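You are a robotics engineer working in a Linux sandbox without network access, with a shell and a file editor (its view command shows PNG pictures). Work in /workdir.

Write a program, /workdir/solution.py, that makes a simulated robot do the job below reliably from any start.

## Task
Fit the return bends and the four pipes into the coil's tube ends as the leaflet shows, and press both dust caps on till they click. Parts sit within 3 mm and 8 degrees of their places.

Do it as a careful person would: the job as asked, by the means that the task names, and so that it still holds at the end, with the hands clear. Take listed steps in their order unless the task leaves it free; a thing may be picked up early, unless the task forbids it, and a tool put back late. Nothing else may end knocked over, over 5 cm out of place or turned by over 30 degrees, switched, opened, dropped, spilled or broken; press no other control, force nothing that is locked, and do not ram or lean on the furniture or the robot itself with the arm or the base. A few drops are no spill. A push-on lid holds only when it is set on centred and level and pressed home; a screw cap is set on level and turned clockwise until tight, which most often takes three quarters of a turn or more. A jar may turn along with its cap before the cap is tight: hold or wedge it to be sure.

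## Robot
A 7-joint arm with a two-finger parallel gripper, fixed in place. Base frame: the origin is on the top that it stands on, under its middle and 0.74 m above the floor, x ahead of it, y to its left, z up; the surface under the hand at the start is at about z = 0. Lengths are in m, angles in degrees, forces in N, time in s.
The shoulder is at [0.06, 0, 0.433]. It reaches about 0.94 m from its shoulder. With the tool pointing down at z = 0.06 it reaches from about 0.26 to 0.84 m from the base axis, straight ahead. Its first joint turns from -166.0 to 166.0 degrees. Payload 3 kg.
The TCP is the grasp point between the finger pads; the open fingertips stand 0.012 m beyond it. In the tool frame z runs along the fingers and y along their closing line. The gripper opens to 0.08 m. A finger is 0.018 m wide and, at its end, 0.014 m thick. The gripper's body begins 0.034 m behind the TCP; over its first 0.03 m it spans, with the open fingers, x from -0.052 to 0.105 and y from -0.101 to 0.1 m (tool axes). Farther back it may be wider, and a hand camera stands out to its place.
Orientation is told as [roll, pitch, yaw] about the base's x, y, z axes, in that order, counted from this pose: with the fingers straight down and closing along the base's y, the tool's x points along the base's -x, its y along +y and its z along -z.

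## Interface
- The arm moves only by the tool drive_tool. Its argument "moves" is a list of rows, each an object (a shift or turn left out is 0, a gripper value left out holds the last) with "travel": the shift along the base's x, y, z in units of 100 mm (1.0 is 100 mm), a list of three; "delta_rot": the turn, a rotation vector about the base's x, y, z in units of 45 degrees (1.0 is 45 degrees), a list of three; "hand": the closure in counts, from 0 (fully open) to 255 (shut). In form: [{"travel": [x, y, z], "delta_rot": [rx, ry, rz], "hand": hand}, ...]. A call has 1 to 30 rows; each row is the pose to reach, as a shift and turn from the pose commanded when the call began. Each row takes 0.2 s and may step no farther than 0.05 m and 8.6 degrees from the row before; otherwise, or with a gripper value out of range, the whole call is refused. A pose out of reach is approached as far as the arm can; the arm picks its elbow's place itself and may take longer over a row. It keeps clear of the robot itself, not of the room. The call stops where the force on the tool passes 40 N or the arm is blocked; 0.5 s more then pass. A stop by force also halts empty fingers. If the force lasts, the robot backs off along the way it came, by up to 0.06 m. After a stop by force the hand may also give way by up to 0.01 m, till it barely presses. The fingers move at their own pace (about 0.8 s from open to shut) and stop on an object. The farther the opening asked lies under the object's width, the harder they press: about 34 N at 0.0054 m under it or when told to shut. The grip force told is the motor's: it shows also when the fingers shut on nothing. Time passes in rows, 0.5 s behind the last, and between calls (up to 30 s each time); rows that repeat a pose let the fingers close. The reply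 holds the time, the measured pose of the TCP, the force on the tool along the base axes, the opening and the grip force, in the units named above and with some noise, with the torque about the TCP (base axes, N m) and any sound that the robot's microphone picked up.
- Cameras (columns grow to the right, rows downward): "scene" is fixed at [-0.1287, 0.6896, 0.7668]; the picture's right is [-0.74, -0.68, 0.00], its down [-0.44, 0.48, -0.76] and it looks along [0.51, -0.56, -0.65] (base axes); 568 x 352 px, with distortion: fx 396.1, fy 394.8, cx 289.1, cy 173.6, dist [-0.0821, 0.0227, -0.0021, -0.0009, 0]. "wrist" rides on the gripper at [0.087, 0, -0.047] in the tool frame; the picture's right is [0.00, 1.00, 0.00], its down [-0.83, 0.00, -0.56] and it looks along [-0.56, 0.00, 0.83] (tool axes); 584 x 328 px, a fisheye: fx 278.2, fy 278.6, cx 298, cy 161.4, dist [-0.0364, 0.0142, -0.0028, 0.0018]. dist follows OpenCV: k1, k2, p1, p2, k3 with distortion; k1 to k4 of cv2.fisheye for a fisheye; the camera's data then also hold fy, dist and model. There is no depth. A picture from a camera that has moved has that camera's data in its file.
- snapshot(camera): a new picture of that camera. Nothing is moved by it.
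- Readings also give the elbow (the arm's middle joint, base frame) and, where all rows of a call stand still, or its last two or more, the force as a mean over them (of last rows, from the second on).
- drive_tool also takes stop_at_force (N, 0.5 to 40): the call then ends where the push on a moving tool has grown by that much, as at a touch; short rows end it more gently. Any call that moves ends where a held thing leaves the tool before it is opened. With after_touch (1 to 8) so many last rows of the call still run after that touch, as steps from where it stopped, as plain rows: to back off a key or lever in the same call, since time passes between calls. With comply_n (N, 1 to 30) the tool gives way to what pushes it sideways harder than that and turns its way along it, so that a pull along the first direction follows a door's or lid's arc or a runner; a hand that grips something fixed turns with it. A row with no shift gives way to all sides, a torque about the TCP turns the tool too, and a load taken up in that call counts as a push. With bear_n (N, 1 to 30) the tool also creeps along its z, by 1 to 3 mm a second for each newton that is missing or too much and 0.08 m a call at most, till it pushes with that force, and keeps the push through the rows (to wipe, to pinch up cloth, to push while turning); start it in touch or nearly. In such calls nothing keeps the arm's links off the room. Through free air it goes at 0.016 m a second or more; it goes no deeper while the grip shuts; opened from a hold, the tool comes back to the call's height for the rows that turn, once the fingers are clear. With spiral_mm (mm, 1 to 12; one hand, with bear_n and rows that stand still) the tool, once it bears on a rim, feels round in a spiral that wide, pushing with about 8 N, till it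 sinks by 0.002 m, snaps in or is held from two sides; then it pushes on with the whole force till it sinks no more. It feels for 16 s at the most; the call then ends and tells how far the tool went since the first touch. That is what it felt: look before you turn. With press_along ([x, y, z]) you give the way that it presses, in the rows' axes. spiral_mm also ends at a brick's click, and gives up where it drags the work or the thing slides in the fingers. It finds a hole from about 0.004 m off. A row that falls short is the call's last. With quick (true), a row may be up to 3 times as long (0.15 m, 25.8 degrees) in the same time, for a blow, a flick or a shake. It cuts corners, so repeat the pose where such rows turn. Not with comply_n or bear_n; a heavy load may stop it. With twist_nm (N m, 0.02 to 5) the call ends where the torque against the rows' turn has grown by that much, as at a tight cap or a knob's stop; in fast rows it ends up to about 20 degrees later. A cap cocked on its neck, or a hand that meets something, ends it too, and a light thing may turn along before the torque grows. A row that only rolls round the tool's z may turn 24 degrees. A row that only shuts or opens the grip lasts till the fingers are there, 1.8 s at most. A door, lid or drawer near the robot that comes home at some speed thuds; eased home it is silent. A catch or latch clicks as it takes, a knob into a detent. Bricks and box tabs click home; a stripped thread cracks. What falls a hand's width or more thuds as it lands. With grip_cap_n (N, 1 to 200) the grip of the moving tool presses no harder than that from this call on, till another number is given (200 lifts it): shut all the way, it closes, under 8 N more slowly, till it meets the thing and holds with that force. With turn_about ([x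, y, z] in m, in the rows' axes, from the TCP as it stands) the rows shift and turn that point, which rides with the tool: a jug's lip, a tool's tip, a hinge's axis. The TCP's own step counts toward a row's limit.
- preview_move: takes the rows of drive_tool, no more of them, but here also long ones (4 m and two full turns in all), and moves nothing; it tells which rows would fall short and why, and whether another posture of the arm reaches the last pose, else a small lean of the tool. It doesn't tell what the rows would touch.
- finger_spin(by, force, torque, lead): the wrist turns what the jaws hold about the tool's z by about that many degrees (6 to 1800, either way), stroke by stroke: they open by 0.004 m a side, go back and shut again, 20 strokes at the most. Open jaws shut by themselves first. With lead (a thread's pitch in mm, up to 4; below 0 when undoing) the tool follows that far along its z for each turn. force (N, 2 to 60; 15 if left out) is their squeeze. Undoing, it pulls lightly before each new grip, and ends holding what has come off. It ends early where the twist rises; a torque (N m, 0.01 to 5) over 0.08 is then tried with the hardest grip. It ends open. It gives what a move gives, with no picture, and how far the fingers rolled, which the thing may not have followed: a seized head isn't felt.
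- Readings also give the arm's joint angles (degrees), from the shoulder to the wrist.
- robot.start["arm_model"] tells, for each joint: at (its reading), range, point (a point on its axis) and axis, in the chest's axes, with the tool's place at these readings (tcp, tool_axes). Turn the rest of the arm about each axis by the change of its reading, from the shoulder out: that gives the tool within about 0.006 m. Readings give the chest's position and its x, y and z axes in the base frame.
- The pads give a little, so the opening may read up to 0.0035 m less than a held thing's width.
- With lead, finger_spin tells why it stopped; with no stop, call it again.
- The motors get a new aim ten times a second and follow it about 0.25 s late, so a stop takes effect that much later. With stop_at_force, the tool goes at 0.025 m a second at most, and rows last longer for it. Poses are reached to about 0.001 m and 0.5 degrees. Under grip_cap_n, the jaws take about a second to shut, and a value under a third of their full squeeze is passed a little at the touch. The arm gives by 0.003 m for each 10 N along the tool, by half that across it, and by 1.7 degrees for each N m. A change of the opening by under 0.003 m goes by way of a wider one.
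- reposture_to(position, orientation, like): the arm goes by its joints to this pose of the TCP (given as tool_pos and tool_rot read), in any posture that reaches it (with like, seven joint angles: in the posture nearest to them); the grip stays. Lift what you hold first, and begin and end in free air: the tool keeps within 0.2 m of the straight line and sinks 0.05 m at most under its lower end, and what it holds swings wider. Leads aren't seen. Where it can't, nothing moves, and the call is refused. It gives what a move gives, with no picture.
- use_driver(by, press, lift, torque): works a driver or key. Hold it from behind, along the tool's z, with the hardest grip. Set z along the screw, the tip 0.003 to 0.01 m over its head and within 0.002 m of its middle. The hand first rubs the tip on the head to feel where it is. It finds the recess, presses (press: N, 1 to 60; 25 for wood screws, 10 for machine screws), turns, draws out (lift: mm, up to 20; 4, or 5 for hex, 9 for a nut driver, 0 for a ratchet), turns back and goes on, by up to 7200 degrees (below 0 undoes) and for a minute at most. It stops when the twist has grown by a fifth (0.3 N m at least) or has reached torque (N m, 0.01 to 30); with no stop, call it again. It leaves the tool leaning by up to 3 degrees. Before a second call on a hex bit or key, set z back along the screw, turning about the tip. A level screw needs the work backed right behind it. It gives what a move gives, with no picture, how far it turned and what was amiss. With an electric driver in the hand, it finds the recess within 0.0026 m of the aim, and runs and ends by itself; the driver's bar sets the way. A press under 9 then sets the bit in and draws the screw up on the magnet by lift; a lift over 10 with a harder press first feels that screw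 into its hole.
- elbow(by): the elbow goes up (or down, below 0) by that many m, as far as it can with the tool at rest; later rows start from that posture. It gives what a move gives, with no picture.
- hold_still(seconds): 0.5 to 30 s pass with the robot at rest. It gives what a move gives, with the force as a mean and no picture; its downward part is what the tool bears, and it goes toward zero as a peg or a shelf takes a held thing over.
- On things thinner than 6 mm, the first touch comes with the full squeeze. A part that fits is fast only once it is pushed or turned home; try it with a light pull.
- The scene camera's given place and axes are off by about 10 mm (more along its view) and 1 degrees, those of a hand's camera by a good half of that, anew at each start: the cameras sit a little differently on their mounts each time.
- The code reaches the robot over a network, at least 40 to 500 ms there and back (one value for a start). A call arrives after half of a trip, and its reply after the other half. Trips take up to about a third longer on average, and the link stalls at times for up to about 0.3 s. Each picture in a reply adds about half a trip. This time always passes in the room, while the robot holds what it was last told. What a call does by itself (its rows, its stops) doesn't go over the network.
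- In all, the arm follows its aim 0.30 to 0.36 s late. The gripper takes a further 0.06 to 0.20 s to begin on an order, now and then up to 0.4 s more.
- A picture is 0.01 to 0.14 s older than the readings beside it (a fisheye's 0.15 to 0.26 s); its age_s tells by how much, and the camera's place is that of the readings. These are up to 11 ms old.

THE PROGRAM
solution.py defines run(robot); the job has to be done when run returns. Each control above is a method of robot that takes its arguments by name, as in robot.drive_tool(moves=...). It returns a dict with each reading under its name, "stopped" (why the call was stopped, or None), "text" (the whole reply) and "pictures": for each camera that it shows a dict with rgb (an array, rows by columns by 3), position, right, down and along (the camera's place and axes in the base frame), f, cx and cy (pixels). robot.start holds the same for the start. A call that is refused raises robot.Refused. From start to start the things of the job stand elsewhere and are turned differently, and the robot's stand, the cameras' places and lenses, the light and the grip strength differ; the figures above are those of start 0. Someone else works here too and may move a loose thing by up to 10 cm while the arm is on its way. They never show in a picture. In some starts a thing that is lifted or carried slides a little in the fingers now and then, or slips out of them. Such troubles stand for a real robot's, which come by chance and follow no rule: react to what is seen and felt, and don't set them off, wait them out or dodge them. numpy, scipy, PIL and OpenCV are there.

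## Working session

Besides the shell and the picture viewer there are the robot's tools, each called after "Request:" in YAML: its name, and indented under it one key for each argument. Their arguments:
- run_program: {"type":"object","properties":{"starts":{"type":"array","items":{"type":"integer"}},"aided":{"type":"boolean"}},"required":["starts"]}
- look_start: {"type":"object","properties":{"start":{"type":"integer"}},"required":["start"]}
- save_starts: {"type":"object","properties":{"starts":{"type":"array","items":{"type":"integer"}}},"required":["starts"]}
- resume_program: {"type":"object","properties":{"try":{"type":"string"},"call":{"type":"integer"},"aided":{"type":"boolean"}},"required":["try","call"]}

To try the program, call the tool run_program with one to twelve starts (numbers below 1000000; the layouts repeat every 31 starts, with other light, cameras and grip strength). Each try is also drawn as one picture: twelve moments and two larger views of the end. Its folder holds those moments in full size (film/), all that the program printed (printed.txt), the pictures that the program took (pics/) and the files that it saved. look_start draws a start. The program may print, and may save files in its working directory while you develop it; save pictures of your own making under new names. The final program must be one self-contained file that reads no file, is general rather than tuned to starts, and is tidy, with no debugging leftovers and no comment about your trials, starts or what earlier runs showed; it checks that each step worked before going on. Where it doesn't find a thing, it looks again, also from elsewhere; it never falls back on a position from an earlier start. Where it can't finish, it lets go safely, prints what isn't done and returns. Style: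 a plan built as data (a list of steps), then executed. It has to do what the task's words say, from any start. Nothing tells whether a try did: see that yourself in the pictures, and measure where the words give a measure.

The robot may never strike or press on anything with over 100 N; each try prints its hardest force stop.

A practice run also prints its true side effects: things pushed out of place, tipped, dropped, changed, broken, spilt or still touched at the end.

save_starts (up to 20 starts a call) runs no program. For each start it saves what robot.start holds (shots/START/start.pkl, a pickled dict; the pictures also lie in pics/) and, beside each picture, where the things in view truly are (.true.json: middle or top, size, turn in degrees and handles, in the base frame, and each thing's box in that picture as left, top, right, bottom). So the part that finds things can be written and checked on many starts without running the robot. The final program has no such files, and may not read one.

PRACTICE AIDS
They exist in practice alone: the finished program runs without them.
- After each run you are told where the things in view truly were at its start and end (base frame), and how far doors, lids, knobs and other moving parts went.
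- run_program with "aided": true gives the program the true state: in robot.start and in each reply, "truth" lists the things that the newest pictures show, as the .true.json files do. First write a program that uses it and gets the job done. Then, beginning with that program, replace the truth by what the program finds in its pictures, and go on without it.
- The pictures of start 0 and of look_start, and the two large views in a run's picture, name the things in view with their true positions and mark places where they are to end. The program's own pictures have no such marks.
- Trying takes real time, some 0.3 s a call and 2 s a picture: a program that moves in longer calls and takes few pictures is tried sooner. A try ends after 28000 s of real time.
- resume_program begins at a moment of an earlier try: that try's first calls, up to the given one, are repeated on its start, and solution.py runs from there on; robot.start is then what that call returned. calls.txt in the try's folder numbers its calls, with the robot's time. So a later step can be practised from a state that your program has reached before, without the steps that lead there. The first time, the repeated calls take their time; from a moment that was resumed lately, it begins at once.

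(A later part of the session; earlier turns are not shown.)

```bash
cd /workdir; cat src/f_arm.py src/h_plan.py
```

```text
# ---------------------------------------------------------------- moving


class Setback(Exception):
    """Something did not go as planned, but may be tried again after a look round a point."""

    def __init__(self, what, around=None, radius=0.12):
        super().__init__(what)
        self.around, self.radius = around, radius


class Arm:
    """The robot's controls in absolute poses."""

    def __init__(self, robot):
        self.robot, self.sounds = robot, []
        self.note(robot.start)
        self.aim = self.tool

    def note(self, reply):
        spin = Rotation.from_euler("xyz", reply["tool_rot"], degrees=True).as_matrix()
        self.tool, self.q = pose(reply["tool_pos"], spin @ DOWN), np.array(reply["joint angles"])
        self.gap, self.squeeze, self.support = reply["finger_gap"], reply["grasp_force"], reply["contact_force"][2]
        if reply.get("heard"):
            self.sounds.append(str(reply["heard"]))

    @property
    def clicked(self):
        return any(word in sound for sound in self.sounds for word in ("snap", "click"))

    def arrive(self, reply, aim):
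        """Notes a move's reply. Tells whether the move ran to its end."""
        self.note(reply)
        whole = not reply["stopped"] and "out of reach" not in reply["text"]
        self.aim = aim if whole else self.tool
        return whole

    def rows(self, goal, step=0.015, rest=0):
        shift, spin = apart(self.aim, goal)
        count = min(int(max(shift / step, spin / 6)) + 1, 30 - rest)
        poses = between(self.aim, goal, np.minimum(np.arange(1, count + rest + 1) / count, 1))
        return [{"travel": (10 * (T[:3, 3] - self.aim[:3, 3])).tolist(),
                 "delta_rot": (rotvec(self.aim, T) / 45).tolist()} for T in poses]

    def reaches(self, goal):
        return "would fall short" not in self.robot.preview_move(moves=self.rows(goal))

    def line(self, goal, step=0.015, rest=0, **options):
        return self.arrive(self.robot.drive_tool(moves=self.rows(goal, step, rest), **options), goal)

    def ease_to(self, goal, offset):
        """Moves gently to a pose by way of an offset from it, taking up what the arm falls short. Tells if it got there."""
        aim = shifted(goal, offset)
        for target, step in ((aim, 0.015), (goal, 0.003)):
            if not self.line(aim, step, rest=1, stop_at_force=6):
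                return False
            for _ in range(2):
                if np.greater(apart(self.tool, target), (0.0006, 0.6)).any():
                    self.line(target @ inv(self.tool) @ self.aim, rest=1, stop_at_force=8)
            aim = shifted(self.aim, -offset)
        return apart(self.tool, goal)[0] < 0.003

    def lower(self, depth, force):
        """Goes down by about that much, or as far as it takes till the tool bears on something."""
        for stretch, step in [(depth, 0.002)] + [(0.002, 0.001)] * 5:
            whole = self.line(shifted(self.aim, -stretch * Z), step, rest=1, stop_at_force=force)
            if not whole or self.support > force / 2:
                return

    def feel_in(self, force):
        """Presses down, feeling round in a spiral for the hole."""
        reply = self.robot.drive_tool(moves=[{}] * 4, bear_n=force, spiral_mm=5, press_along=[0, 0, -1])
        self.note(reply)
        self.aim = self.tool

    def swing(self, q, halvings=3):
        """Goes by the joints to a posture, in shorter pieces where the robot refuses a long one."""
        goal = tool_pose(q)[0]
        angles = Rotation.from_matrix(goal[:3, :3] @ DOWN).as_euler("xyz", degrees=True)
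        try:
            reply = self.robot.reposture_to(position=goal[:3, 3].tolist(), orientation=angles.tolist(), like=q.tolist())
        except self.robot.Refused:
            return halvings > 0 and all(self.swing(piece, halvings - 1) for piece in ((self.q + q) / 2, q))
        return self.arrive(reply, goal)

    def grip(self, gap):
        counts = int(round(255 * (1 - np.clip(gap / WIDEST, 0, 1))))
        self.arrive(self.robot.drive_tool(moves=[{"hand": counts}] * 2), self.aim)

    def wait(self, seconds=0.5):
        self.note(self.robot.hold_still(seconds=seconds))

    def picture(self):
        return self.robot.snapshot(camera="wrist")["pictures"]["wrist"]


def hops(start, goal):
    """A straight joint move, cut up until the tool stays near a straight line in each piece."""
    path = tool_pose(np.linspace(start, goal, 13))[:, :3, 3]
    sag = min(path[0, 2], path[-1, 2]) - path[:, 2].min()
    if sag < 0.03 and length(path - np.linspace(path[0], path[-1], 13)).max() < 0.13:
        return [goal]
    return hops(start, (start + goal) / 2) + hops((start + goal) / 2, goal)



# ---------------------------------------------------------------- choosing grasps

SPARES = np.array([0.018, 0.012, 0.007, 0.004])  # by how much the fingers open beyond a part's width
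RESTING_AREA = ((-0.22, -0.52, -1), (0.2, 0.52, 1))  # in the bench frame
HEMMED_IN = 7.0  # the cost from which a pick counts as hard
SPARE_TUBES = [bend_place("spare", (FRONT, column), (BACK, column)).pose for _, column in ENDS]


@dataclass(eq=False)
class Stop:
    """A pose in which the tool takes or leaves a part, reached in a straight line from a posture in free air."""
    tool: np.ndarray
    spot: np.ndarray  # the part's pose there
    gap: float
    cost: float
    plumb: bool = False  # the line has to be vertical
    hover: np.ndarray = None


@dataclass(eq=False)
class Transfer:
    grasp: Grasp = None
    stops: tuple = ()
    surcharge: float = np.inf
    goal: np.ndarray = None

    @property
    def cost(self):
        return self.surcharge + sum(stop.cost for stop in self.stops)


class Planner:
    """Finds ways to handle one part while the others stay where they are."""

    def __init__(self, bench, kind, others, near, failures, rng):
        self.room, self.kind, self.stops = Room(bench, others), kind, {}
        self.near, self.failures, self.rng = near, failures, rng

    def stop(self, spot, grasp, width, plumb):
        tool = spot @ grasp.tool
        key = (*np.round(tool[:3].ravel(), 4), width, plumb)
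        if key not in self.stops:
            spares = SPARES[SPARES <= min(grasp.spare, WIDEST + 1e-6 - width)]
            costs = self.room.body_cost(tool[None]) if tool[2, 2] < -0.15 and abs(tool[2, 1]) < 0.5 else [np.inf]
            if np.isfinite(costs[0]):
                costs = costs + self.room.finger_cost(tool, width + spares) + shortfall(spares, 0.004, 0.018)
            self.stops[key] = Stop(tool, spot, width + spares[np.argmin(costs)], min(costs), plumb)
        return self.stops[key]

    def picks(self, start):
        upright = start[2, 2] > 0.9
        in_hole = upright and (self.kind in (OUTLET, INLET) or start[2, 3] > 0.05)
        for grasp in self.kind.grasps:
            for twist in [0, *either_way(20, 35, 48)] if grasp.aligns and upright and not in_hole else [0]:
                width = grasp.width + PITCH * abs(np.sin(np.radians(twist)))
                stop = self.stop(start @ pose(axes=turn(Z, twist)) if twist else start, grasp, width, in_hole)
                if np.isfinite(stop.cost):
                    yield Transfer(grasp, (stop,), grasp.cost + abs(twist) / 12)

    def tight_picks(self, start):
        """Picks for a hemmed-in part: each grasp is worked, by small random changes, into the room that there is.

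        It may lean, move to the pads' corners and come askew to the part."""
        pool = [grasp for grasp in self.kind.grasps if (start @ grasp.tool)[2, 2] < -0.5]
        pool = pool * (400 // max(len(pool), 1))
        contacts = np.array([grasp.tool @ pose(grasp.contact) for grasp in pool])
        widths, base = np.array([(grasp.width, grasp.cost) for grasp in pool]).T
        askew = np.array([(0.35, 0.8) if grasp.aligns else (0.25, 0.25) for grasp in pool])

        def varied(k, x):
            lean, across, depth, roll, twist, spare = x.T
            none = np.zeros(len(x))
            pads = pose(np.c_[0.0065 * across, none, -0.007 - 0.0035 * depth])
            leaning = nudged(contacts[k], np.c_[none, none, none, none, 0.25 * lean, none])
            tools = start @ nudged(leaning, np.c_[none, none, none, askew[k, 0] * roll, none, askew[k, 1] * twist])
            costs = base[k] + 1 + across ** 2 + (depth + 1) ** 2 / 2 + 2 * roll ** 2 + 2 * twist ** 2
            return leaning @ pads, tools @ pads, np.minimum(widths[k] + 0.017 + 0.013 * spare, WIDEST), costs

        def trouble(k, x):
            _, tools, gaps, costs = varied(k, x)
            balls = apply(inv(tools) @ start, self.kind.balls[:, :3])
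            balls[..., 1] = np.abs(balls[..., 1]) - gaps[:, None] / 2
            play = (box_distance(balls, (-0.009, 0, -0.04), (0.009, 0.014, 0.012)) - self.kind.balls[:, 3]).min(1)
            crowding = (self.room.crowding(apply(tools, BODY), (0, 3, 3, 5, 8))
                        + self.room.crowding(apply(tools, finger_points(gaps)), (0, 1, 1, 2, 3)))
            return costs + crowding + 10 * np.clip(1 - play / 0.0035, 0, 9) ** 2, play

        k, x = np.arange(len(pool)), self.rng.uniform(-0.7, 0.7, (len(pool), 6))
        least = trouble(k, x)[0]
        for step in np.geomspace(0.6, 0.08, 90):
            trial = np.clip(x + self.rng.normal(0, step, x.shape), -1, 1)
            found = trouble(k, trial)[0]
            x, least = np.where((found < least)[:, None], trial, x), np.minimum(found, least)
            keep = np.argsort(least)[:max(int(0.96 * len(k)), 60)]
            k, x, least = k[keep], x[keep], least[keep]
        holds, tools, gaps, costs = varied(k, x)
        tightness = self.room.body_cost(tools) + self.room.finger_cost(tools, gaps)
        tightness = tightness + shortfall(trouble(k, x)[1], 0.0015, 0.005)
        for n in np.flatnonzero(np.isfinite(tightness)):
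            stop = Stop(tools[n], start, gaps[n], tightness[n])
            yield Transfer(replace(pool[k[n]], tool=holds[n], inserts=False), (stop,), costs[n])

    def any_picks(self, start):
        picks = list(self.picks(start))
        for limit in (HEMMED_IN, 15, 25, 25):
            if self.cheapest(picks).cost > limit:
                picks += self.tight_picks(start)
        return picks

    def puts(self, pick, goal):
        """A pick's continuations to a goal. A part that is to lie may be let go leaning."""
        grasp, lying = pick.grasp, goal[2, 2] < 0.9
        for yaw in range(0, 360, self.kind.symmetry):
            level = goal @ pose(axes=turn(Z, yaw))
            for lean in (0, -25, 25) if lying else (0,):
                spot = pose(level[:3, 3], turn(goal[:3, 0], lean) @ level[:3, :3]) if lean else level
                if lying:
                    lowest = min(apply(spot, self.kind.pieces)[..., 2].min(),
                                 apply(spot @ grasp.tool, finger_points(grasp.width))[:, 2].min() - 0.002)
                    spot = shifted(spot, (self.room.bench.frame[2, 3] - lowest) * Z)
                stop = self.stop(spot, grasp, grasp.width, True)
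                if np.isfinite(stop.cost):
                    turned = sum(apart(first.tool, stop.tool)[1] for first in pick.stops)
                    yield Transfer(grasp, (*pick.stops, stop), pick.surcharge + turned / 400 + abs(lean) / 15, goal)

    def work_out(self, stop):
        """Finds the line and the posture by which the arm best gets to a stop."""
        load, least = load_points(stop.gap, Part(self.kind, inv(stop.tool) @ stop.spot)), np.inf
        for tried, (tightness, way) in enumerate(self.room.ways_out(stop.tool, load, stop.plumb)):
            strain, hover = self.room.approach(stop.tool, way, self.near)
            if strain + tightness < least:
                least, stop.hover = strain + tightness, hover
            if least < 1 + tried:
                break
        stop.cost += least + 4 * sum(np.less(apart(stop.tool, tool), (0.012, 14)).all() for tool in self.failures)

    def cheapest(self, transfers):
        """The best of the transfers; the arm's postures are worked out only for those that can still win."""
        best = Transfer()
        for transfer in sorted(transfers, key=lambda transfer: transfer.cost):
            for stop in transfer.stops:
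                if stop.hover is None and transfer.cost + 0.3 < best.cost:
                    self.work_out(stop)
            if transfer.cost < best.cost and all(stop.hover is not None for stop in transfer.stops):
                best = transfer
        return best

    def transfer(self, picks, goal):
        """The best way from one of the picks to a goal."""
        on_bench = goal[2, 3] < 0.05
        return self.cheapest(put for pick in picks if pick.grasp.inserts or on_bench for put in self.puts(pick, goal))

    def free_spot(self, near):
        """A roomy spot of the bench within easy reach."""
        spots = self.room.bench.bare[::23]
        spots = spots[box_distance(self.room.bench.local(spots), *RESTING_AREA) == 0]
        around = spots[:, None] + np.concatenate([ring(mm, 0) for mm in (0, 10, 20, 30, 40, 55, 70, 90, 110, 130)])
        rise = np.clip(self.room.height(around) - 0.002, 0, 0.03)
        crowding = (rise / (length(around - spots[:, None]) + 0.005) ** 2).mean(1)
        stretch = np.abs(length((spots - SHOULDER)[:, :2]) - 0.48)
        return spots[np.argmin(3 * crowding + 20 * stretch ** 2 + 0.5 * length(spots - near))]

    def detour(self, picks, near, goal):
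        """The best way from one of the picks to a resting place from which the part can get on to its goal."""
        frame, symmetry = self.room.bench.frame, self.kind.symmetry
        spot = pose(self.free_spot(near), frame[:3, :3])
        standing = [spot @ pose(axes=turn(Z, yaw)) for yaw in range(0, symmetry, 45)]
        standing += [frame @ shifted(T, 0.005 * Z) for T in SPARE_TUBES if self.kind is BEND
                     and self.room.height(apply(frame @ T, BEND.balls[:, :3])).max() < RIM_Z + 0.002]
        onward = [(T, min(self.transfer(self.picks(T), goal).cost, 25) + 20 * T[2, 3]) for T in standing]

        def best_by(picks, rests):
            options = [(self.transfer(picks, T), cost) for T, cost in rests]
            return min((replace(first, surcharge=first.surcharge + cost) for first, cost in options),
                       key=lambda transfer: transfer.cost, default=Transfer())

        best, lying = best_by(picks, onward), []
        for yaw in range(0, 360, 45) if picks and best.cost > 15 else ():
            T = spot @ pose(axes=turn(Z, yaw)) @ self.kind.rests[1]
            again = list(self.picks(T))
            lying.append((T, 3 + min(self.transfer(again, goal).cost, best_by(again, onward).cost, 50)))
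        return min(best, best_by(picks, lying), key=lambda transfer: transfer.cost)
```

```bash
cd /workdir; cat src/i_job.py
```

```text
# ---------------------------------------------------------------- doing the job

SQUEEZE = 0.007  # how far under a part's width the fingers are told to shut
LEAD_IN = 0.018  # the last stretch of a part's way down
IN_TUBE = np.array([0.0002, 0.0002, 0.002, 2, 2, 0.5])
ON_PIPE = np.array([0.001, 0.001, 0.0005, 1, 1, 0.5])


class Handler(Scout):
    """Takes parts and puts them down."""

    def __init__(self, robot):
        super().__init__(robot)
        self.grasp = None
        self.failures = []  # tool poses that have not worked

    def planner(self, kind, others):
        return Planner(self.bench, kind, others, self.arm.q, self.failures, self.rng)

    def hover_over(self, stop):
        """Goes to where the line to a stop begins. Tells whether the arm can follow that line."""
        self.travel(stop.hover)
        if self.arm.reaches(stop.tool):
            return True
        self.failures.append(stop.tool)
        return False

    def take(self, part, transfer):
        """Grasps a part and lifts it into free air."""
        arm, pick, grasp = self.arm, transfer.stops[0], transfer.grasp
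        if not self.hover_over(pick):
            raise Setback(f"the arm would fall short of the {part.kind.name}")
        arm.grip(pick.gap)
        view, hover = self.look(settled=True), arm.tool
        seen, match = refine(part, [view], self.others(part), RESTING)
        if match < 0.45 or length(apply(seen, part.kind.middle) - part.middle) > 0.004:
            self.parts.remove(part)
            raise Setback(f"the {part.kind.name} is not where it was", part.middle)
        if part.kind is not BEND and part.pose[2, 2] ** 2 > 0.5:
            seen = pose(seen[:3, 3], part.pose[:3, :3])
        tool, part.pose = seen @ inv(part.pose) @ pick.tool, seen
        arrived = arm.ease_to(tool, unit(hover[:3, 3] - tool[:3, 3]) * 0.025)
        if arrived:
            arm.grip(grasp.width - SQUEEZE if grasp.inserts else 0)
        slack = 0.0035 if grasp.inserts else 0.01
        if not arrived or arm.gap < grasp.width / 2 or abs(arm.gap - grasp.width + 0.001) > slack:
            self.failures.append(pick.tool)
            arm.grip(pick.gap)
            arm.line(hover, stop_at_force=15)
            raise Setback(f"the fingers did not get hold of the {part.kind.name}", part.middle)
        self.parts.remove(part)
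        offset = apply(inv(arm.tool), tool[:3, 3]) * (1, 0, 1)
        self.held, self.grasp = Part(part.kind, shifted(inv(grasp.tool), offset)), grasp
        arm.line(hover, stop_at_force=15)
        self.check_hold()

    def hold(self):
        """The part in the fingers, as a pick that has been made."""
        return [Transfer(replace(self.grasp, tool=inv(self.held.pose)), surcharge=0)]

    def carry(self, goal):
        """Brings the held part over a goal. Gives the stop at which it is to be let go."""
        for _ in range(4):
            for stop in self.planner(self.held.kind, self.parts).transfer(self.hold(), goal).stops:
                if self.hover_over(stop):
                    return stop
        raise Setback(f"the {self.held.kind.name} cannot be put there as it is held")

    def press_home(self, tool):
        """Pushes the held part into its tubes or onto its pipe. Tells whether it went in."""
        arm = self.arm
        arm.sounds.clear()
        arm.lower(LEAD_IN, 10)
        if 0.003 < arm.tool[2, 3] - tool[2, 3] < LEAD_IN and not arm.clicked:
            # A bend held by its width may swivel when its feet are dragged, so a fresh grasp is tried first.
            missed_before = any(apart(tool, other)[0] < 0.02 for other in self.failures)
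            if self.grasp.width < PITCH or missed_before:
                arm.feel_in(10)
        return arm.clicked if self.held.kind is CAP else arm.tool[2, 3] - tool[2, 3] < 0.007

    def put(self, goal):
        """Lowers the held part till it bears at a goal, lets go and withdraws."""
        arm, stop = self.arm, self.carry(goal)
        height = arm.tool[2, 3]
        down = arm.ease_to(shifted(stop.tool, LEAD_IN * Z), 0.01 * Z)
        if goal[2, 3] > 0.05:
            down = down and self.press_home(stop.tool)
        else:
            arm.lower(LEAD_IN if down else 0, 4)
            down = True
        if down and arm.squeeze > 5:
            arm.line(arm.tool)
            arm.grip(max(stop.gap, arm.gap + 0.004))
            self.parts.append(Part(self.held.kind, stop.spot))
            self.held = None
        arm.line(shifted(arm.aim, (height - arm.aim[2, 3]) * Z), stop_at_force=15)
        if not self.held:
            return self.parts[-1]
        self.check_hold()
        self.failures.append(stop.tool)
        raise Setback(f"the {self.held.kind.name} does not go down all the way", stop.spot[:3, 3], 0.06)

    def put_aside(self, rest):
        """Puts the held part on a resting place and sees how it has come to rest."""
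        part = self.put(rest)
        self.parts.remove(part)
        self.search(part.middle, 0.05)


class Fitter(Handler):
    """Gets the parts into their places."""

    def __init__(self, robot):
        super().__init__(robot)
        self.plights = {}

    def occupant(self, place):
        return next((part for part in self.parts if part.place is place), None)

    def next_goal(self, kind):
        return next(self.goal(place) for place in PLACES if place.kind is kind and not self.occupant(place))

    def plight(self, part):
        """How hard the part would be to pick up if it were left till the last of its kind."""
        if part not in self.plights:
            last = max(k for k, place in enumerate(PLACES) if place.kind is part.kind)
            others = [Part(place.kind, self.goal(place)) for place in PLACES[:last]]
            others += [other for other in self.parts if KINDS.index(other.kind) > KINDS.index(part.kind)]
            planner = self.planner(part.kind, others)
            self.plights[part] = min(planner.cheapest(planner.picks(part.pose)).cost, 15)
        return self.plights[part]

    def way_aside(self, part):
        """How to get a part to a resting place, or first the loose part that is in the way of that."""
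        def detour(part, others):
            planner = self.planner(part.kind, others)
            return planner.detour(planner.any_picks(part.pose), part.middle, self.next_goal(part.kind))

        transfer = detour(part, self.others(part))
        near = [other for other in self.loose()
                if other is not part and not other.in_stand and length(other.middle - part.middle) < 0.15]
        if near and (not transfer.stops or transfer.stops[0].cost > 3):
            ideal = detour(part, [other for other in self.others(part) if other not in near])
            if ideal.cost + 3 < transfer.cost:
                hand = apply(ideal.stops[0].tool, np.r_[BODY, finger_points(ideal.stops[0].gap)])
                obstacle = min(near, key=lambda other: length(hand[:, None] - other.spine).min())
                clearing = detour(obstacle, self.others(obstacle))
                if clearing.stops:
                    return obstacle, clearing
        return part, transfer

    def choose(self, place):
        """The loose part to handle next for a place, how, and whether that fits it."""
        for part in sorted(self.loose(), key=self.plight):
            if self.plight(part) > HEMMED_IN and not part.in_stand:
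                self.plights[part] = HEMMED_IN
                self.search(part.middle, 0.04)
                first, transfer = self.way_aside(part) if part in self.parts else (part, Transfer())
                if transfer.stops and transfer.stops[0].cost < 12:
                    del self.plights[part]
                    return first, transfer, False
        options = []
        for part in self.loose():
            if part.kind is place.kind:
                planner = self.planner(part.kind, self.others(part))
                options.append((part, planner.transfer(planner.picks(part.pose), self.goal(place)), True))
        for part, _, _ in sorted(options, key=lambda option: -option[0].pose[2, 2]):
            if min(transfer.cost - 25 * (not final) for _, transfer, final in options) > 12 and not part.in_stand:
                first, transfer = self.way_aside(part)
                options.append((first, replace(transfer, surcharge=transfer.surcharge + 1), False))
        options = [option for option in options if option[1].stops]
        if not options:
            self.survey()
            raise Setback(f"no {place.kind.name} is to be had")
        return min(options, key=lambda option: option[1].cost - 1.2 * min(self.plight(option[0]), HEMMED_IN))

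    def seated(self, part, views):
        """Measures a fitted part. Tells whether it sits in its place."""
        give = ON_PIPE if part.kind is CAP else IN_TUBE
        seen, match = refine(part, best_views(views, part.spine), self.others(part), give, part.pose)
        seen = shifted(seen, max(self.goal(part.place)[2, 3] - seen[2, 3], 0) * Z)
        if match > 0.4 and self.sits_in(Part(part.kind, seen), part.place):
            part.pose = seen
        return part.pose is seen

    def confirm(self, part, views):
        """Makes sure that a fitted part sits in its place, looking closer in case of doubt."""
        if not self.seated(part, views) and not self.seated(part, self.tour(part.spine, 0.17, 3)):
            self.parts.remove(part)
            raise Setback(f"the {part.place.name} does not sit right", part.middle, 0.06)

    def fit(self, place):
        while not self.occupant(place):
            part, transfer, final = self.choose(place)
            self.take(part, transfer)
            if not final:
                self.put_aside(transfer.goal)
                raise Setback(f"a {part.kind.name} had to be moved first")
            part = self.put(transfer.goal)
            part.place = place
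            self.confirm(part, [self.look()])

    def inspect(self, places):
        """Looks at the places from several sides, after filling any that has been found wanting."""
        for place in places:
            self.fit(place)
        views = []
        for side in (-1, 1):
            parts = [self.occupant(place) for place in places if side * place.pose[1, 3] > 0]
            views += self.tour(np.concatenate([part.spine for part in parts]), 0.2, 3)
        for place in places:
            self.confirm(self.occupant(place), views)

    def recover(self, setback):
        """Frees the hand and has a look round after a setback."""
        if self.held:
            kind = self.held.kind
            rest = self.planner(kind, self.parts).detour(self.hold(), self.arm.tool[:3, 3], self.next_goal(kind)).goal
            if rest is None:
                raise Setback(f"there is nowhere to put the {kind.name} down")
            self.put_aside(rest)
        if setback.around is not None:
            self.arm.grip(0.06)
            self.search(setback.around, setback.radius)

    def persist(self, action, *arguments):
        """Tries a step again after each setback, for a while."""
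        setback = None
        for _ in range(14):
            try:
                if setback:
                    self.recover(setback)
                return action(self, *arguments)
            except Setback as latest:
                print(latest)
                setback = latest
        raise setback

    def withdraw(self):
        """Lets go of anything held once it is borne from below, and takes the hand clear."""
        if self.held:
            self.arm.line(shifted(self.arm.tool, -self.arm.tool[2, 3] * Z), stop_at_force=3)
            self.arm.grip(self.arm.gap + 0.008)
            self.held = None
        self.arm.line(shifted(self.arm.tool, max(0.25 - self.arm.tool[2, 3], 0) * Z), stop_at_force=15)


PLAN = ([("find the coil", Fitter.find_coil), ("measure the coil", Fitter.measure_coil),
         ("find the parts", Fitter.survey)]
        + [(f"fit the {place.name}", Fitter.fit, place) for place in TUBE_PLACES]
        + [("check the bends and the pipes", Fitter.inspect, TUBE_PLACES)]
        + [(f"press on the {place.name}", Fitter.fit, place) for place in CAP_PLACES]
        + [("check the piped coil", Fitter.inspect, PLACES)])


def run(robot):
    fitter, left = Fitter(robot), list(PLAN)
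    try:
        while left:
            fitter.persist(*left[0][1:])
            left.pop(0)
    except (Setback, robot.Refused) as reason:
        print(f"Not done ({reason}):", "; ".join(step[0] for step in left))
    else:
        print("All the parts are in their places, and both caps have clicked.")
    fitter.withdraw()
```

```bash
cd /workdir; cat src/c_kin.py src/d_room.py
```

```text
# ---------------------------------------------------------------- the arm's geometry

SHOULDER = np.array([0.06, 0.0, 0.433])
UPPER_ARM, FOREARM, ELBOW_CRANK, WRIST_CRANK, WRIST_TO_TCP = 0.316, 0.384, 0.0825, 0.088, 0.207
LINKS = [pose(a * X, turn(X, alpha)) @ pose(d * Z)
         for a, d, alpha in [(0, 0, 0), (0, 0, -90), (0, UPPER_ARM, 90), (ELBOW_CRANK, 0, 90),
                             (-ELBOW_CRANK, FOREARM, -90), (0, 0, 90), (WRIST_CRANK, 0, 90)]]
# A link's angle is SIGN * the joint's reading + ZERO.
SIGN = np.array([1, 1, 1, -1, 1, -1, 1])
ZERO = np.array([0, 0, 0, 0, 0, 180, 180])
LOW, HIGH = np.array([(-164, 164), (-99, 99), (-164, 164), (6, 174), (-164, 164), (-33, 179), (-209, 119)], float).T
# Balls that fill the forearm, the wrist and the hand: (link, x, y, z, radius).
BALLS = np.array(
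    [(3, 0, 0, z, 0.06) for z in (-0.05, 0.05)] + [(3, -0.0825, 0.08, 0, 0.06)]
    + [(4, 0, 0, -0.23, 0.06), (4, 0, 0.05, -0.17, 0.045), (4, 0, 0.075, -0.12, 0.035),
       (4, 0, 0.085, -0.07, 0.035), (4, 0, 0.08, 0, 0.05), (4, 0, 0.035, 0, 0.05)]
    + [(5, 0, 0, 0, 0.05), (5, 0.045, 0, 0, 0.05), (5, 0.088, 0.038, 0, 0.047)]
    + [(6, 0, 0, z, 0.046) for z in (0, 0.035, 0.075)] + [(6, 0, -0.062, 0.085, 0.028), (6, 0, 0.07, 0.095, 0.02)]
    + [(6, 0, y, z, 0.025) for y in np.linspace(-0.08, 0.08, 7) for z in (0.125, 0.153)]
    + [(6, 0.09, 0, 0.148, 0.022), (6, 0.06, 0, 0.13, 0.014), (6, -0.038, 0, 0.14, 0.022)])
PEDESTAL = ((-0.2, -0.14, 0.07), (0.15, 0.21, 0.1))
# The robot's foot, trunk and camera pole: (one end, other end, radius).
TRUNK = [((0.06, 0, 0.11), (0.06, 0, 0.16), 0.078), ((0.06, 0, 0.16), (0.06, 0, 0.433), 0.062),
         ((0.0, 0, 0.13), (-0.02, 0, 0.13), 0.085), ((-0.16, 0.16, 0), (-0.16, 0.16, 1.5), 0.028)]


def link_poses(q):
    spin = np.radians(SIGN * q + ZERO)[:, :, None]
    cos, sin, T, poses = np.cos(spin), np.sin(spin), np.tile(pose(SHOULDER), (len(q), 1, 1)), []
    for k, link in enumerate(LINKS):
        T = (T.reshape(-1, 4) @ link).reshape(-1, 4, 4)
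        x, y = T[:, :, 0].copy(), T[:, :, 1].copy()
        T[:, :, 0], T[:, :, 1] = x * cos[:, k] + y * sin[:, k], y * cos[:, k] - x * sin[:, k]
        poses.append(T)
    return poses


def tool_pose(q):
    return link_poses(np.atleast_2d(q))[-1] @ pose(WRIST_TO_TCP * Z)


def postures(T, swings):
    """The four joint sets (NaN where there is none) that reach T, for each swing of the wrist round the tool."""
    a, d3, d5 = ELBOW_CRANK, UPPER_ARM, FOREARM
    t7 = np.radians(swings - heading(-apply(inv(T), SHOULDER)))[:, None]
    x6 = T[..., :3, 0] * np.cos(t7) - T[..., :3, 1] * np.sin(t7)
    y6 = np.broadcast_to(-T[..., :3, 2], x6.shape)
    z6 = np.cross(x6, y6)
    reach = T[..., :3, 3] + WRIST_TO_TCP * y6 - WRIST_CRANK * x6 - SHOULDER
    along, across = d3 * d5 - a * a, a * (d3 + d5)
    rx, ry = dot(reach, x6), dot(reach, y6)
    with np.errstate(invalid="ignore"):
        cosine = (dot(reach, reach) - 2 * a * a - d3 ** 2 - d5 ** 2) / (2 * np.hypot(along, across))
        t4 = -np.arctan2(across, along) - np.arccos(cosine)
        c4, s4 = np.cos(t4)[:, None], np.sin(t4)[:, None]
        vx, vy = a * c4 + d3 * s4 - a, d5 - a * s4 + d3 * c4
        spread = np.arccos(vy[:, 0] / np.hypot(rx, ry))
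    found = []
    for t6 in (np.arctan2(rx, ry) + spread, np.arctan2(rx, ry) - spread):
        y4 = x6 * np.sin(t6)[:, None] + y6 * np.cos(t6)[:, None]
        x4 = (reach - vy * y4) / vx
        z4 = np.cross(x4, y4)
        t5 = np.arctan2(dot(z6, x4), dot(z6, z4))
        x3, z3 = x4 * c4 - y4 * s4, x4 * s4 + y4 * c4
        t1, t2 = np.arctan2(z3[:, 1], z3[:, 0]), np.arccos(np.clip(z3[:, 2], -1, 1))
        t3 = np.arctan2(-z4[:, 2], -x3[:, 2])
        found += [np.c_[t1, t2, t3, t4, t5, t6, t7], np.c_[t1 + np.pi, -t2, t3 + np.pi, t4, t5, t6, t7]]
    middle = (LOW + HIGH) / 2
    return ((np.degrees(np.stack(found, 1)) - ZERO) * SIGN - middle + 180) % 360 - 180 + middle


def follow(q, T):
    """The postures that q become when the tool moves a short way to T with the least joint motion."""
    for _ in range(4):
        links = np.stack(link_poses(q), 1)
        tool = links[:, -1] @ pose(WRIST_TO_TCP * Z)
        axes = links[:, :, :3, 2] * SIGN[:, None]
        rates = np.concatenate([np.cross(axes, tool[:, None, :3, 3] - links[:, :, :3, 3]), axes], 2)
        spin = np.cross(tool[:, :3, :3], T[None, :3, :3], axis=1).sum(2) / 2
        error = np.c_[T[:3, 3] - tool[:, :3, 3], spin][:, :, None]
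        q = q + np.degrees(rates @ np.linalg.solve(rates.swapaxes(1, 2) @ rates + 1e-5 * np.eye(6), error))[:, :, 0]
    return q, np.abs(error).max((1, 2)) < 0.002


def box_distance(points, low, high):
    outside = np.maximum(np.subtract(low, points), points - np.asarray(high))
    return length(np.maximum(outside, 0))


def rod_distance(points, a, b):
    way, offset = np.subtract(b, a), points - np.asarray(a)
    return length(offset - np.clip(dot(offset, way) / dot(way, way), 0, 1)[..., None] * way)


def base_distance(points):
    """How far points of the hand are from where the robot stops them short of its pedestal and its trunk."""
    return np.min([box_distance(points, *PEDESTAL) - 0.003]
                  + [rod_distance(points, a, b) - r - 0.008 for a, b, r in TRUNK[:2]], 0)


def arm_balls(q):
    """Where the balls are in the postures q, and their least distance from the rest of the robot."""
    links = link_poses(q)
    balls = np.concatenate([apply(links[k], BALLS[BALLS[:, 0] == k, 1:4]) for k in range(3, 7)], 1)
    gaps = [box_distance(balls, *PEDESTAL)] + [rod_distance(balls, a, b) - r for a, b, r in TRUNK]
    gaps = [gap + 0.012 * (BALLS[:, 3] > 0.1) for gap in gaps]  # the hand's balls bulge out of it
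    for link, a, b, r, first in [(1, (0, 0, -0.07), (0, 0, 0.07), 0.062, 4), (0, (0, 0, -0.13), (0, -0.06, 0), 0.062, 4),
                                 (1, (0, 0, 0.06), (0, -0.15, 0), 0.062, 5), (2, (0, 0, -0.2), (0, 0, -0.06), 0.06, 5),
                                 (4, (0, 0, -0.3), (0, 0, -0.22), 0.06, 6), (4, (0, 0.05, -0.18), (0, 0.085, -0.08), 0.032, 6)]:
        gap = rod_distance(balls, apply(links[link], a)[:, None], apply(links[link], b)[:, None]) - r
        gaps.append(np.where(BALLS[:, 0] >= first, gap, 1))
    return balls, (np.min(gaps, 0) - BALLS[:, 4]).min(1)


def joint_room(q):
    return np.minimum(q - LOW, HIGH - q).min(-1)


def shell(low, high, spacing):
    """Points all over a box's faces."""
    points = grid(*[np.linspace(a, b, int(np.ceil((b - a) / spacing)) + 1) for a, b in zip(low, high)])
    return points[((points == low) | (points == high)).any(1)]


# The hand in the tool frame. FINGER is the left one, shut.
WIDEST = 0.08
CAMERA_MOUNT = pose((0.087, 0, -0.047), turn(Y, -34.2) @ turn(Z, 90))
FINGER = shell((-0.009, 0, -0.036), (0.009, 0.014, 0.012), 0.0036)
FINGER[:, 0] *= np.interp(FINGER[:, 2], (-0.024, -0.005), (1.17, 1))
FINGER[:, 1] *= np.interp(FINGER[:, 2], (-0.024, -0.005), (1.85, 1))
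BODY = np.r_[shell((-0.02, -0.101, -0.1), (0.02, 0.101, -0.036), 0.011),
             shell((-0.053, -0.017, -0.08), (-0.02, 0.017, -0.042), 0.011),
             apply(CAMERA_MOUNT, shell((-0.015, -0.015, -0.03), (0.015, 0.015, 0.001), 0.008)),
             apply(pose((0.02, 0, -0.095), turn(Y, -24)), shell((0, -0.008, -0.008), (0.075, 0.008, 0.008), 0.011)),
             shell((-0.028, -0.088, -0.145), (0.028, -0.04, -0.1), 0.016),
             shell((-0.008, 0.04, -0.125), (0.008, 0.1, -0.1), 0.016),
             np.concatenate([ring(46, z) for z in range(-170, -99, 14)])]


def finger_points(gap):
    left = FINGER + np.multiply.outer(gap, Y / 2)[..., None, :]
    return np.concatenate([left, left * (1, -1, 1)], -2)


def hand_boxes(gap):
    boxes = [((-0.022, -0.103, -0.1), (0.022, 0.103, -0.033))]
    for thick, start, end in ((0.0155, -0.007, 0.0125), (0.022, -0.016, -0.005), (0.028, -0.036, -0.013)):
        boxes += both_sides((-0.0105, gap / 2 + 0.001, start), (0.0105, gap / 2 + thick, end))
    return boxes


def load_points(gap, held=None):
    """Points of the fingers and of the part that they hold."""
    return np.r_[finger_points(gap)[::5], held.pieces.reshape(-1, 3)[::5] if held else np.zeros((0, 3))]


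# ---------------------------------------------------------------- room to move

MAP_CORNER, MAP_SIZE = np.array([-0.55, -0.8]), (1000, 1600)  # maps of the bench have 1 mm cells
MARGINS = np.array([0, 1, 2, 3, 5, 8, 13, 20])  # mm
RAISED = (-5, 0, 120, 0, 65)  # joints 2 to 6 with the hand high above the bench
TALL_THINGS = [((-0.03, -0.2, 0), (0.03, 0.2, 0.108))] + both_sides((WALL_X - 0.08, 0.6, 0), (WALL_X, 0.9, 2))
SWINGS = np.r_[-180:-14:7.5, -10, -6, -3, -1, 0, 1, 3, 6, 10, 15:180:7.5]


def corners(low, high):
    return grid(*zip(low, high))


@dataclass(eq=False)
class Bench:
    frame: np.ndarray
    card_foot: np.ndarray = field(default_factory=lambda: np.full(MAP_SIZE[1], 0.15))  # x for each map column
    bare: np.ndarray = field(default_factory=lambda: np.zeros((0, 3)))  # points well inside the bench top

    def local(self, points):
        return apply(inv(self.frame), points)

    def cells(self, points):
        local = self.local(points)
        rows, columns = [np.clip(np.rint((local[..., k] - MAP_CORNER[k]) * 1000).astype(int), 0, MAP_SIZE[k] - 1)
                         for k in (0, 1)]
        return rows, columns, local[..., 2]

    def heights(self, solids):
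        """A map of the heights, in 0.1 mm, of the cards, the fixtures and further convex solids."""
        x, y = [MAP_CORNER[k] + np.arange(MAP_SIZE[k], dtype=np.float32) / 1000 for k in (0, 1)]
        cards = (np.clip((x[:, None] - self.card_foot) * CARD_SLOPE, 0, CARD_TOP) * 1e4).astype(np.int16)
        cards[(x[:, None] > WALL_X) | ((x[:, None] > WALL_X - 0.08) & (np.abs(y) > 0.6))] = 15000
        solids = ([corners(*box) for box in FIXTURES] + [TUBE_END[-1] + end for end in TUBES]
                  + [self.local(solid) for solid in solids])
        tops = np.zeros(MAP_SIZE, np.int16)
        for solid in sorted(solids, key=lambda s: s[:, 2].max()):
            hull = cv2.convexHull(np.int32((solid[:, :2] - MAP_CORNER)[:, ::-1] * 16000))
            cv2.fillConvexPoly(tops, hull, int(solid[:, 2].max() * 1e4), shift=4)
        return np.maximum(tops, cards)


class Room:
    """Clearances of the hand and the arm among the fixtures and the given parts."""

    def __init__(self, bench, parts):
        self.bench = bench
        self.heights = bench.heights([piece for part in parts for piece in part.pieces])
        grown, layers = np.where(self.heights > 0, self.heights, np.int16(-1000)), []
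        for mm in range(MARGINS[-1] + 1):
            if mm in MARGINS:
                layers.append(grown + np.int16(10 * mm))
            grown = cv2.dilate(grown, cv2.getStructuringElement((cv2.MORPH_CROSS, cv2.MORPH_RECT)[mm % 2], (3, 3)))
        self.layers = layers
        pipes = [bench.local(part.pieces).reshape(-1, 3) for part in parts if part.kind is not BEND]
        self.tall = TALL_THINGS + [(points.min(0), points.max(0)) for points in pipes]

    def height(self, points):
        return self.heights[self.bench.cells(points)[:2]] / 1e4

    def clearance(self, points):
        """For each set of points: its distance from the things on the bench (negative: it hits), and its height."""
        rows, columns, z = self.bench.cells(points)
        gaps = np.full(len(points), MARGINS[-1] / 1000)
        sets, lowest = np.broadcast_to(np.arange(len(points))[:, None], z.shape), z.min(1)
        for layer, mm in zip(self.layers[::-1], [*MARGINS[-2::-1], -1]):
            within = z * 1e4 < layer[rows, columns]
            rows, columns, z, sets = rows[within], columns[within], z[within], sets[within]
            gaps[sets] = mm / 1000
        near = base_distance(points[:, ::40]).min(1) < 0.1
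        gaps[near] = np.minimum(gaps[near], base_distance(points[near]).min(1))
        return gaps, lowest

    def crowding(self, points, margins):
        """For each set of points: how many come within each of the margins (mm) of something, all told."""
        rows, columns, z = self.bench.cells(points)
        gaps = 1000 * np.minimum(base_distance(points), z)
        return sum(((z * 1e4 < self.layers[list(MARGINS).index(mm)][rows, columns]) | (gaps < mm)).sum(1) ** 0.5
                   for mm in margins)

    def body_cost(self, tools):
        gap, height = self.clearance(apply(tools, BODY))
        return 2.5 * shortfall(np.minimum(gap, height), 0.003, 0.016)

    def finger_cost(self, tools, gaps):
        gap, height = self.clearance(apply(tools, finger_points(gaps)))
        return 2.5 * shortfall(gap, 0, 0.004) + 0.5 * shortfall(height, 0.0005, 0.002)

    def hand_gap(self, tools, load):
        return np.minimum(*self.clearance(apply(tools, np.r_[BODY, load])))

    def arm_gaps(self, q):
        """The arm's distance from the robot itself, and that of its forearm and wrist from the room."""
        balls, own = arm_balls(q)
        arm = BALLS[:, 0] < 6
        p = self.bench.local(balls[:, arm])
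        card = ((self.bench.card_foot.min() - p[..., 0]) * CARD_SLOPE + p[..., 2]) / np.hypot(CARD_SLOPE, 1)
        gaps = [p[..., 2] - 0.03, WALL_X - p[..., 0], np.maximum(card, p[..., 2] - CARD_TOP)]
        return own, (np.min(gaps + [box_distance(p, *box) for box in self.tall], 0) - BALLS[arm, 4]).min(1)

    def strain(self, q):
        """How awkward each posture is."""
        own, room = self.arm_gaps(q)
        elbow_room = np.minimum(2.5 * (HIGH[3] - q[:, 3]), (q[:, 3] - 30) / 2)
        other_room = np.delete(np.minimum(q - LOW, HIGH - q), 3, 1).min(1)
        return (3 * shortfall(np.minimum(elbow_room, other_room), 2, 16) + 5 * shortfall(own, 0.012, 0.06)
                + 3 * shortfall(room, 0.01, 0.05) + 0.6 * (q[:, 2] / 90) ** 2 + 0.5 * (q[:, 4] / 90) ** 2)

    def ways_out(self, tool, load, plumb):
        """Straight shifts that take the hand from a pose into free air, each with how much tighter it gets."""
        up, lifts = unit(Z - tool[2, 1] * tool[:3, 1]), np.arange(0, 0.2, 0.012)
        for way in [Z] if plumb else turn(tool[:3, 1], np.array([0, -15, 15, -30, 30, -45, 45, -60, 60])) @ up:
            tools = shifted(tool, np.outer(lifts, way))
            body, carried = [np.minimum(*self.clearance(apply(tools, points))) for points in (BODY, load)]
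            costs = np.maximum.accumulate(2.5 * shortfall(body, 0.002, 0.016)
                                          + np.where((carried < 0) & (lifts > 0.02), np.inf, 0))
            merit = np.minimum(body, carried) - 0.06 * lifts - (lifts * way[2] < 0.055) - np.isinf(costs)
            if merit.max() > 0:
                yield costs[merit.argmax()] - costs[0], lifts[merit.argmax()] * way

    def approach(self, tool, way_out, near):
        """The strain of the best straight move to a pose, and the posture in which that move begins."""
        q = postures(tool, SWINGS).reshape(-1, 7)
        q = q[joint_room(q) > 0.8]
        cost = np.zeros(len(q))
        for share in np.linspace(0, 1, int(length(way_out) / 0.035) + 2):
            if not len(q):
                return np.inf, None
            higher, reached = follow(q, shifted(tool, share * way_out)) if share else (q, True)
            cost = np.maximum(cost, self.strain(higher) + shortfall(-np.abs(higher - q).max(1), -30, -10))
            keep = reached & np.isfinite(cost)
            q, cost = higher[keep], cost[keep]
        if not len(q):
            return np.inf, None
        cost = cost + np.abs(q - near).max(1) / 500
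        return cost.min(), q[cost.argmin()]

    def route(self, start, goal, load, rng, direct):
        """Postures through which straight joint moves lead from start to goal, or None."""
        def gaps(q):
            return np.c_[(*self.arm_gaps(q), self.hand_gap(shifted(tool_pose(q), -0.01 * Z), load))]

        ample = np.array([0.045, 0.03, 0.02])
        ends = np.array([start, goal])
        at_ends = gaps(ends) - 0.002
        floor = min(tool_pose(ends)[:, 2, 3].min() - 0.015, 0.18)

        def free(q):
            away = np.abs(q[:, None] - ends).max(2)[:, :, None]
            needed = np.minimum((at_ends + np.maximum(away - 4, 0) * 0.0006).min(1), ample)
            return (gaps(q) >= needed).all(1) & (tool_pose(q)[:, 2, 3] > floor)

        def passable(a, b):
            return free(np.linspace(a, b, int(np.abs((b - a) / (2, 2, 2, 2, 4, 4, 6)).max()) + 2)).all()

        if direct and passable(start, goal):
            return [goal]
        for spread in (0, 8, 20, 45):
            nodes = start + rng.choice([0, 0, 0.25, 0.5, 0.75, 1, 1], (120, 1)) * (goal - start)
            raised = np.c_[heading(tool_pose(nodes)[:, :3, 3] - SHOULDER), np.tile(RAISED, (120, 1)), nodes[:, 6]]
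            nodes = nodes + rng.uniform(0.1, 1, (120, 1)) * (raised - nodes) + rng.normal(0, spread, (120, 7))
            nodes = np.clip(nodes, LOW + 4, HIGH - 4)
            nodes = np.r_[ends, nodes[free(nodes) & (nodes[:, 3] > 40)][:50]]
            lengths = length(nodes[:, None] - nodes) + 40
            lengths[0, 1] = lengths[1, 0] = 0
            checked = set()
            for _ in range(150):
                onward, path = dijkstra(lengths, indices=1, return_predecessors=True)[1], [0]
                while onward[path[-1]] >= 0:
                    path.append(onward[path[-1]])
                if path[-1] != 1:
                    break
                for a, b in zip(path, path[1:]):
                    if (a, b) not in checked and not passable(nodes[a], nodes[b]):
                        lengths[a, b] = lengths[b, a] = 0
                        break
                    checked.add((a, b))
                else:
                    return list(nodes[path[1:]])
        return None

    def viewpoints(self, targets, distance, load, rng, tries=1500):
        """Easy postures in which the wrist camera looks at one of the targets from about that far."""
        cameras = (turn(Z, rng.uniform(0, 360, tries)) @ turn(X, 180 - 50 * np.sqrt(rng.uniform(0, 1, tries)))
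                   @ turn(Z, rng.uniform(0, 360, tries)))
        eyes = rng.choice(targets, tries) - cameras[:, :, 2] * distance * rng.uniform(0.85, 1.2, (tries, 1))
        q = postures(pose(eyes, cameras @ turn(X, -6)) @ inv(CAMERA_MOUNT), rng.normal(0, 25, tries)).reshape(-1, 7)
        q = q[joint_room(q) > 4]
        q = q[(self.strain(q) < 0.3) & (angle(tool_pose(q)[:, :3, 2], -Z) < 50)][:300]
        return q[self.hand_gap(shifted(tool_pose(q), -0.03 * Z), load) >= 0.02]
```

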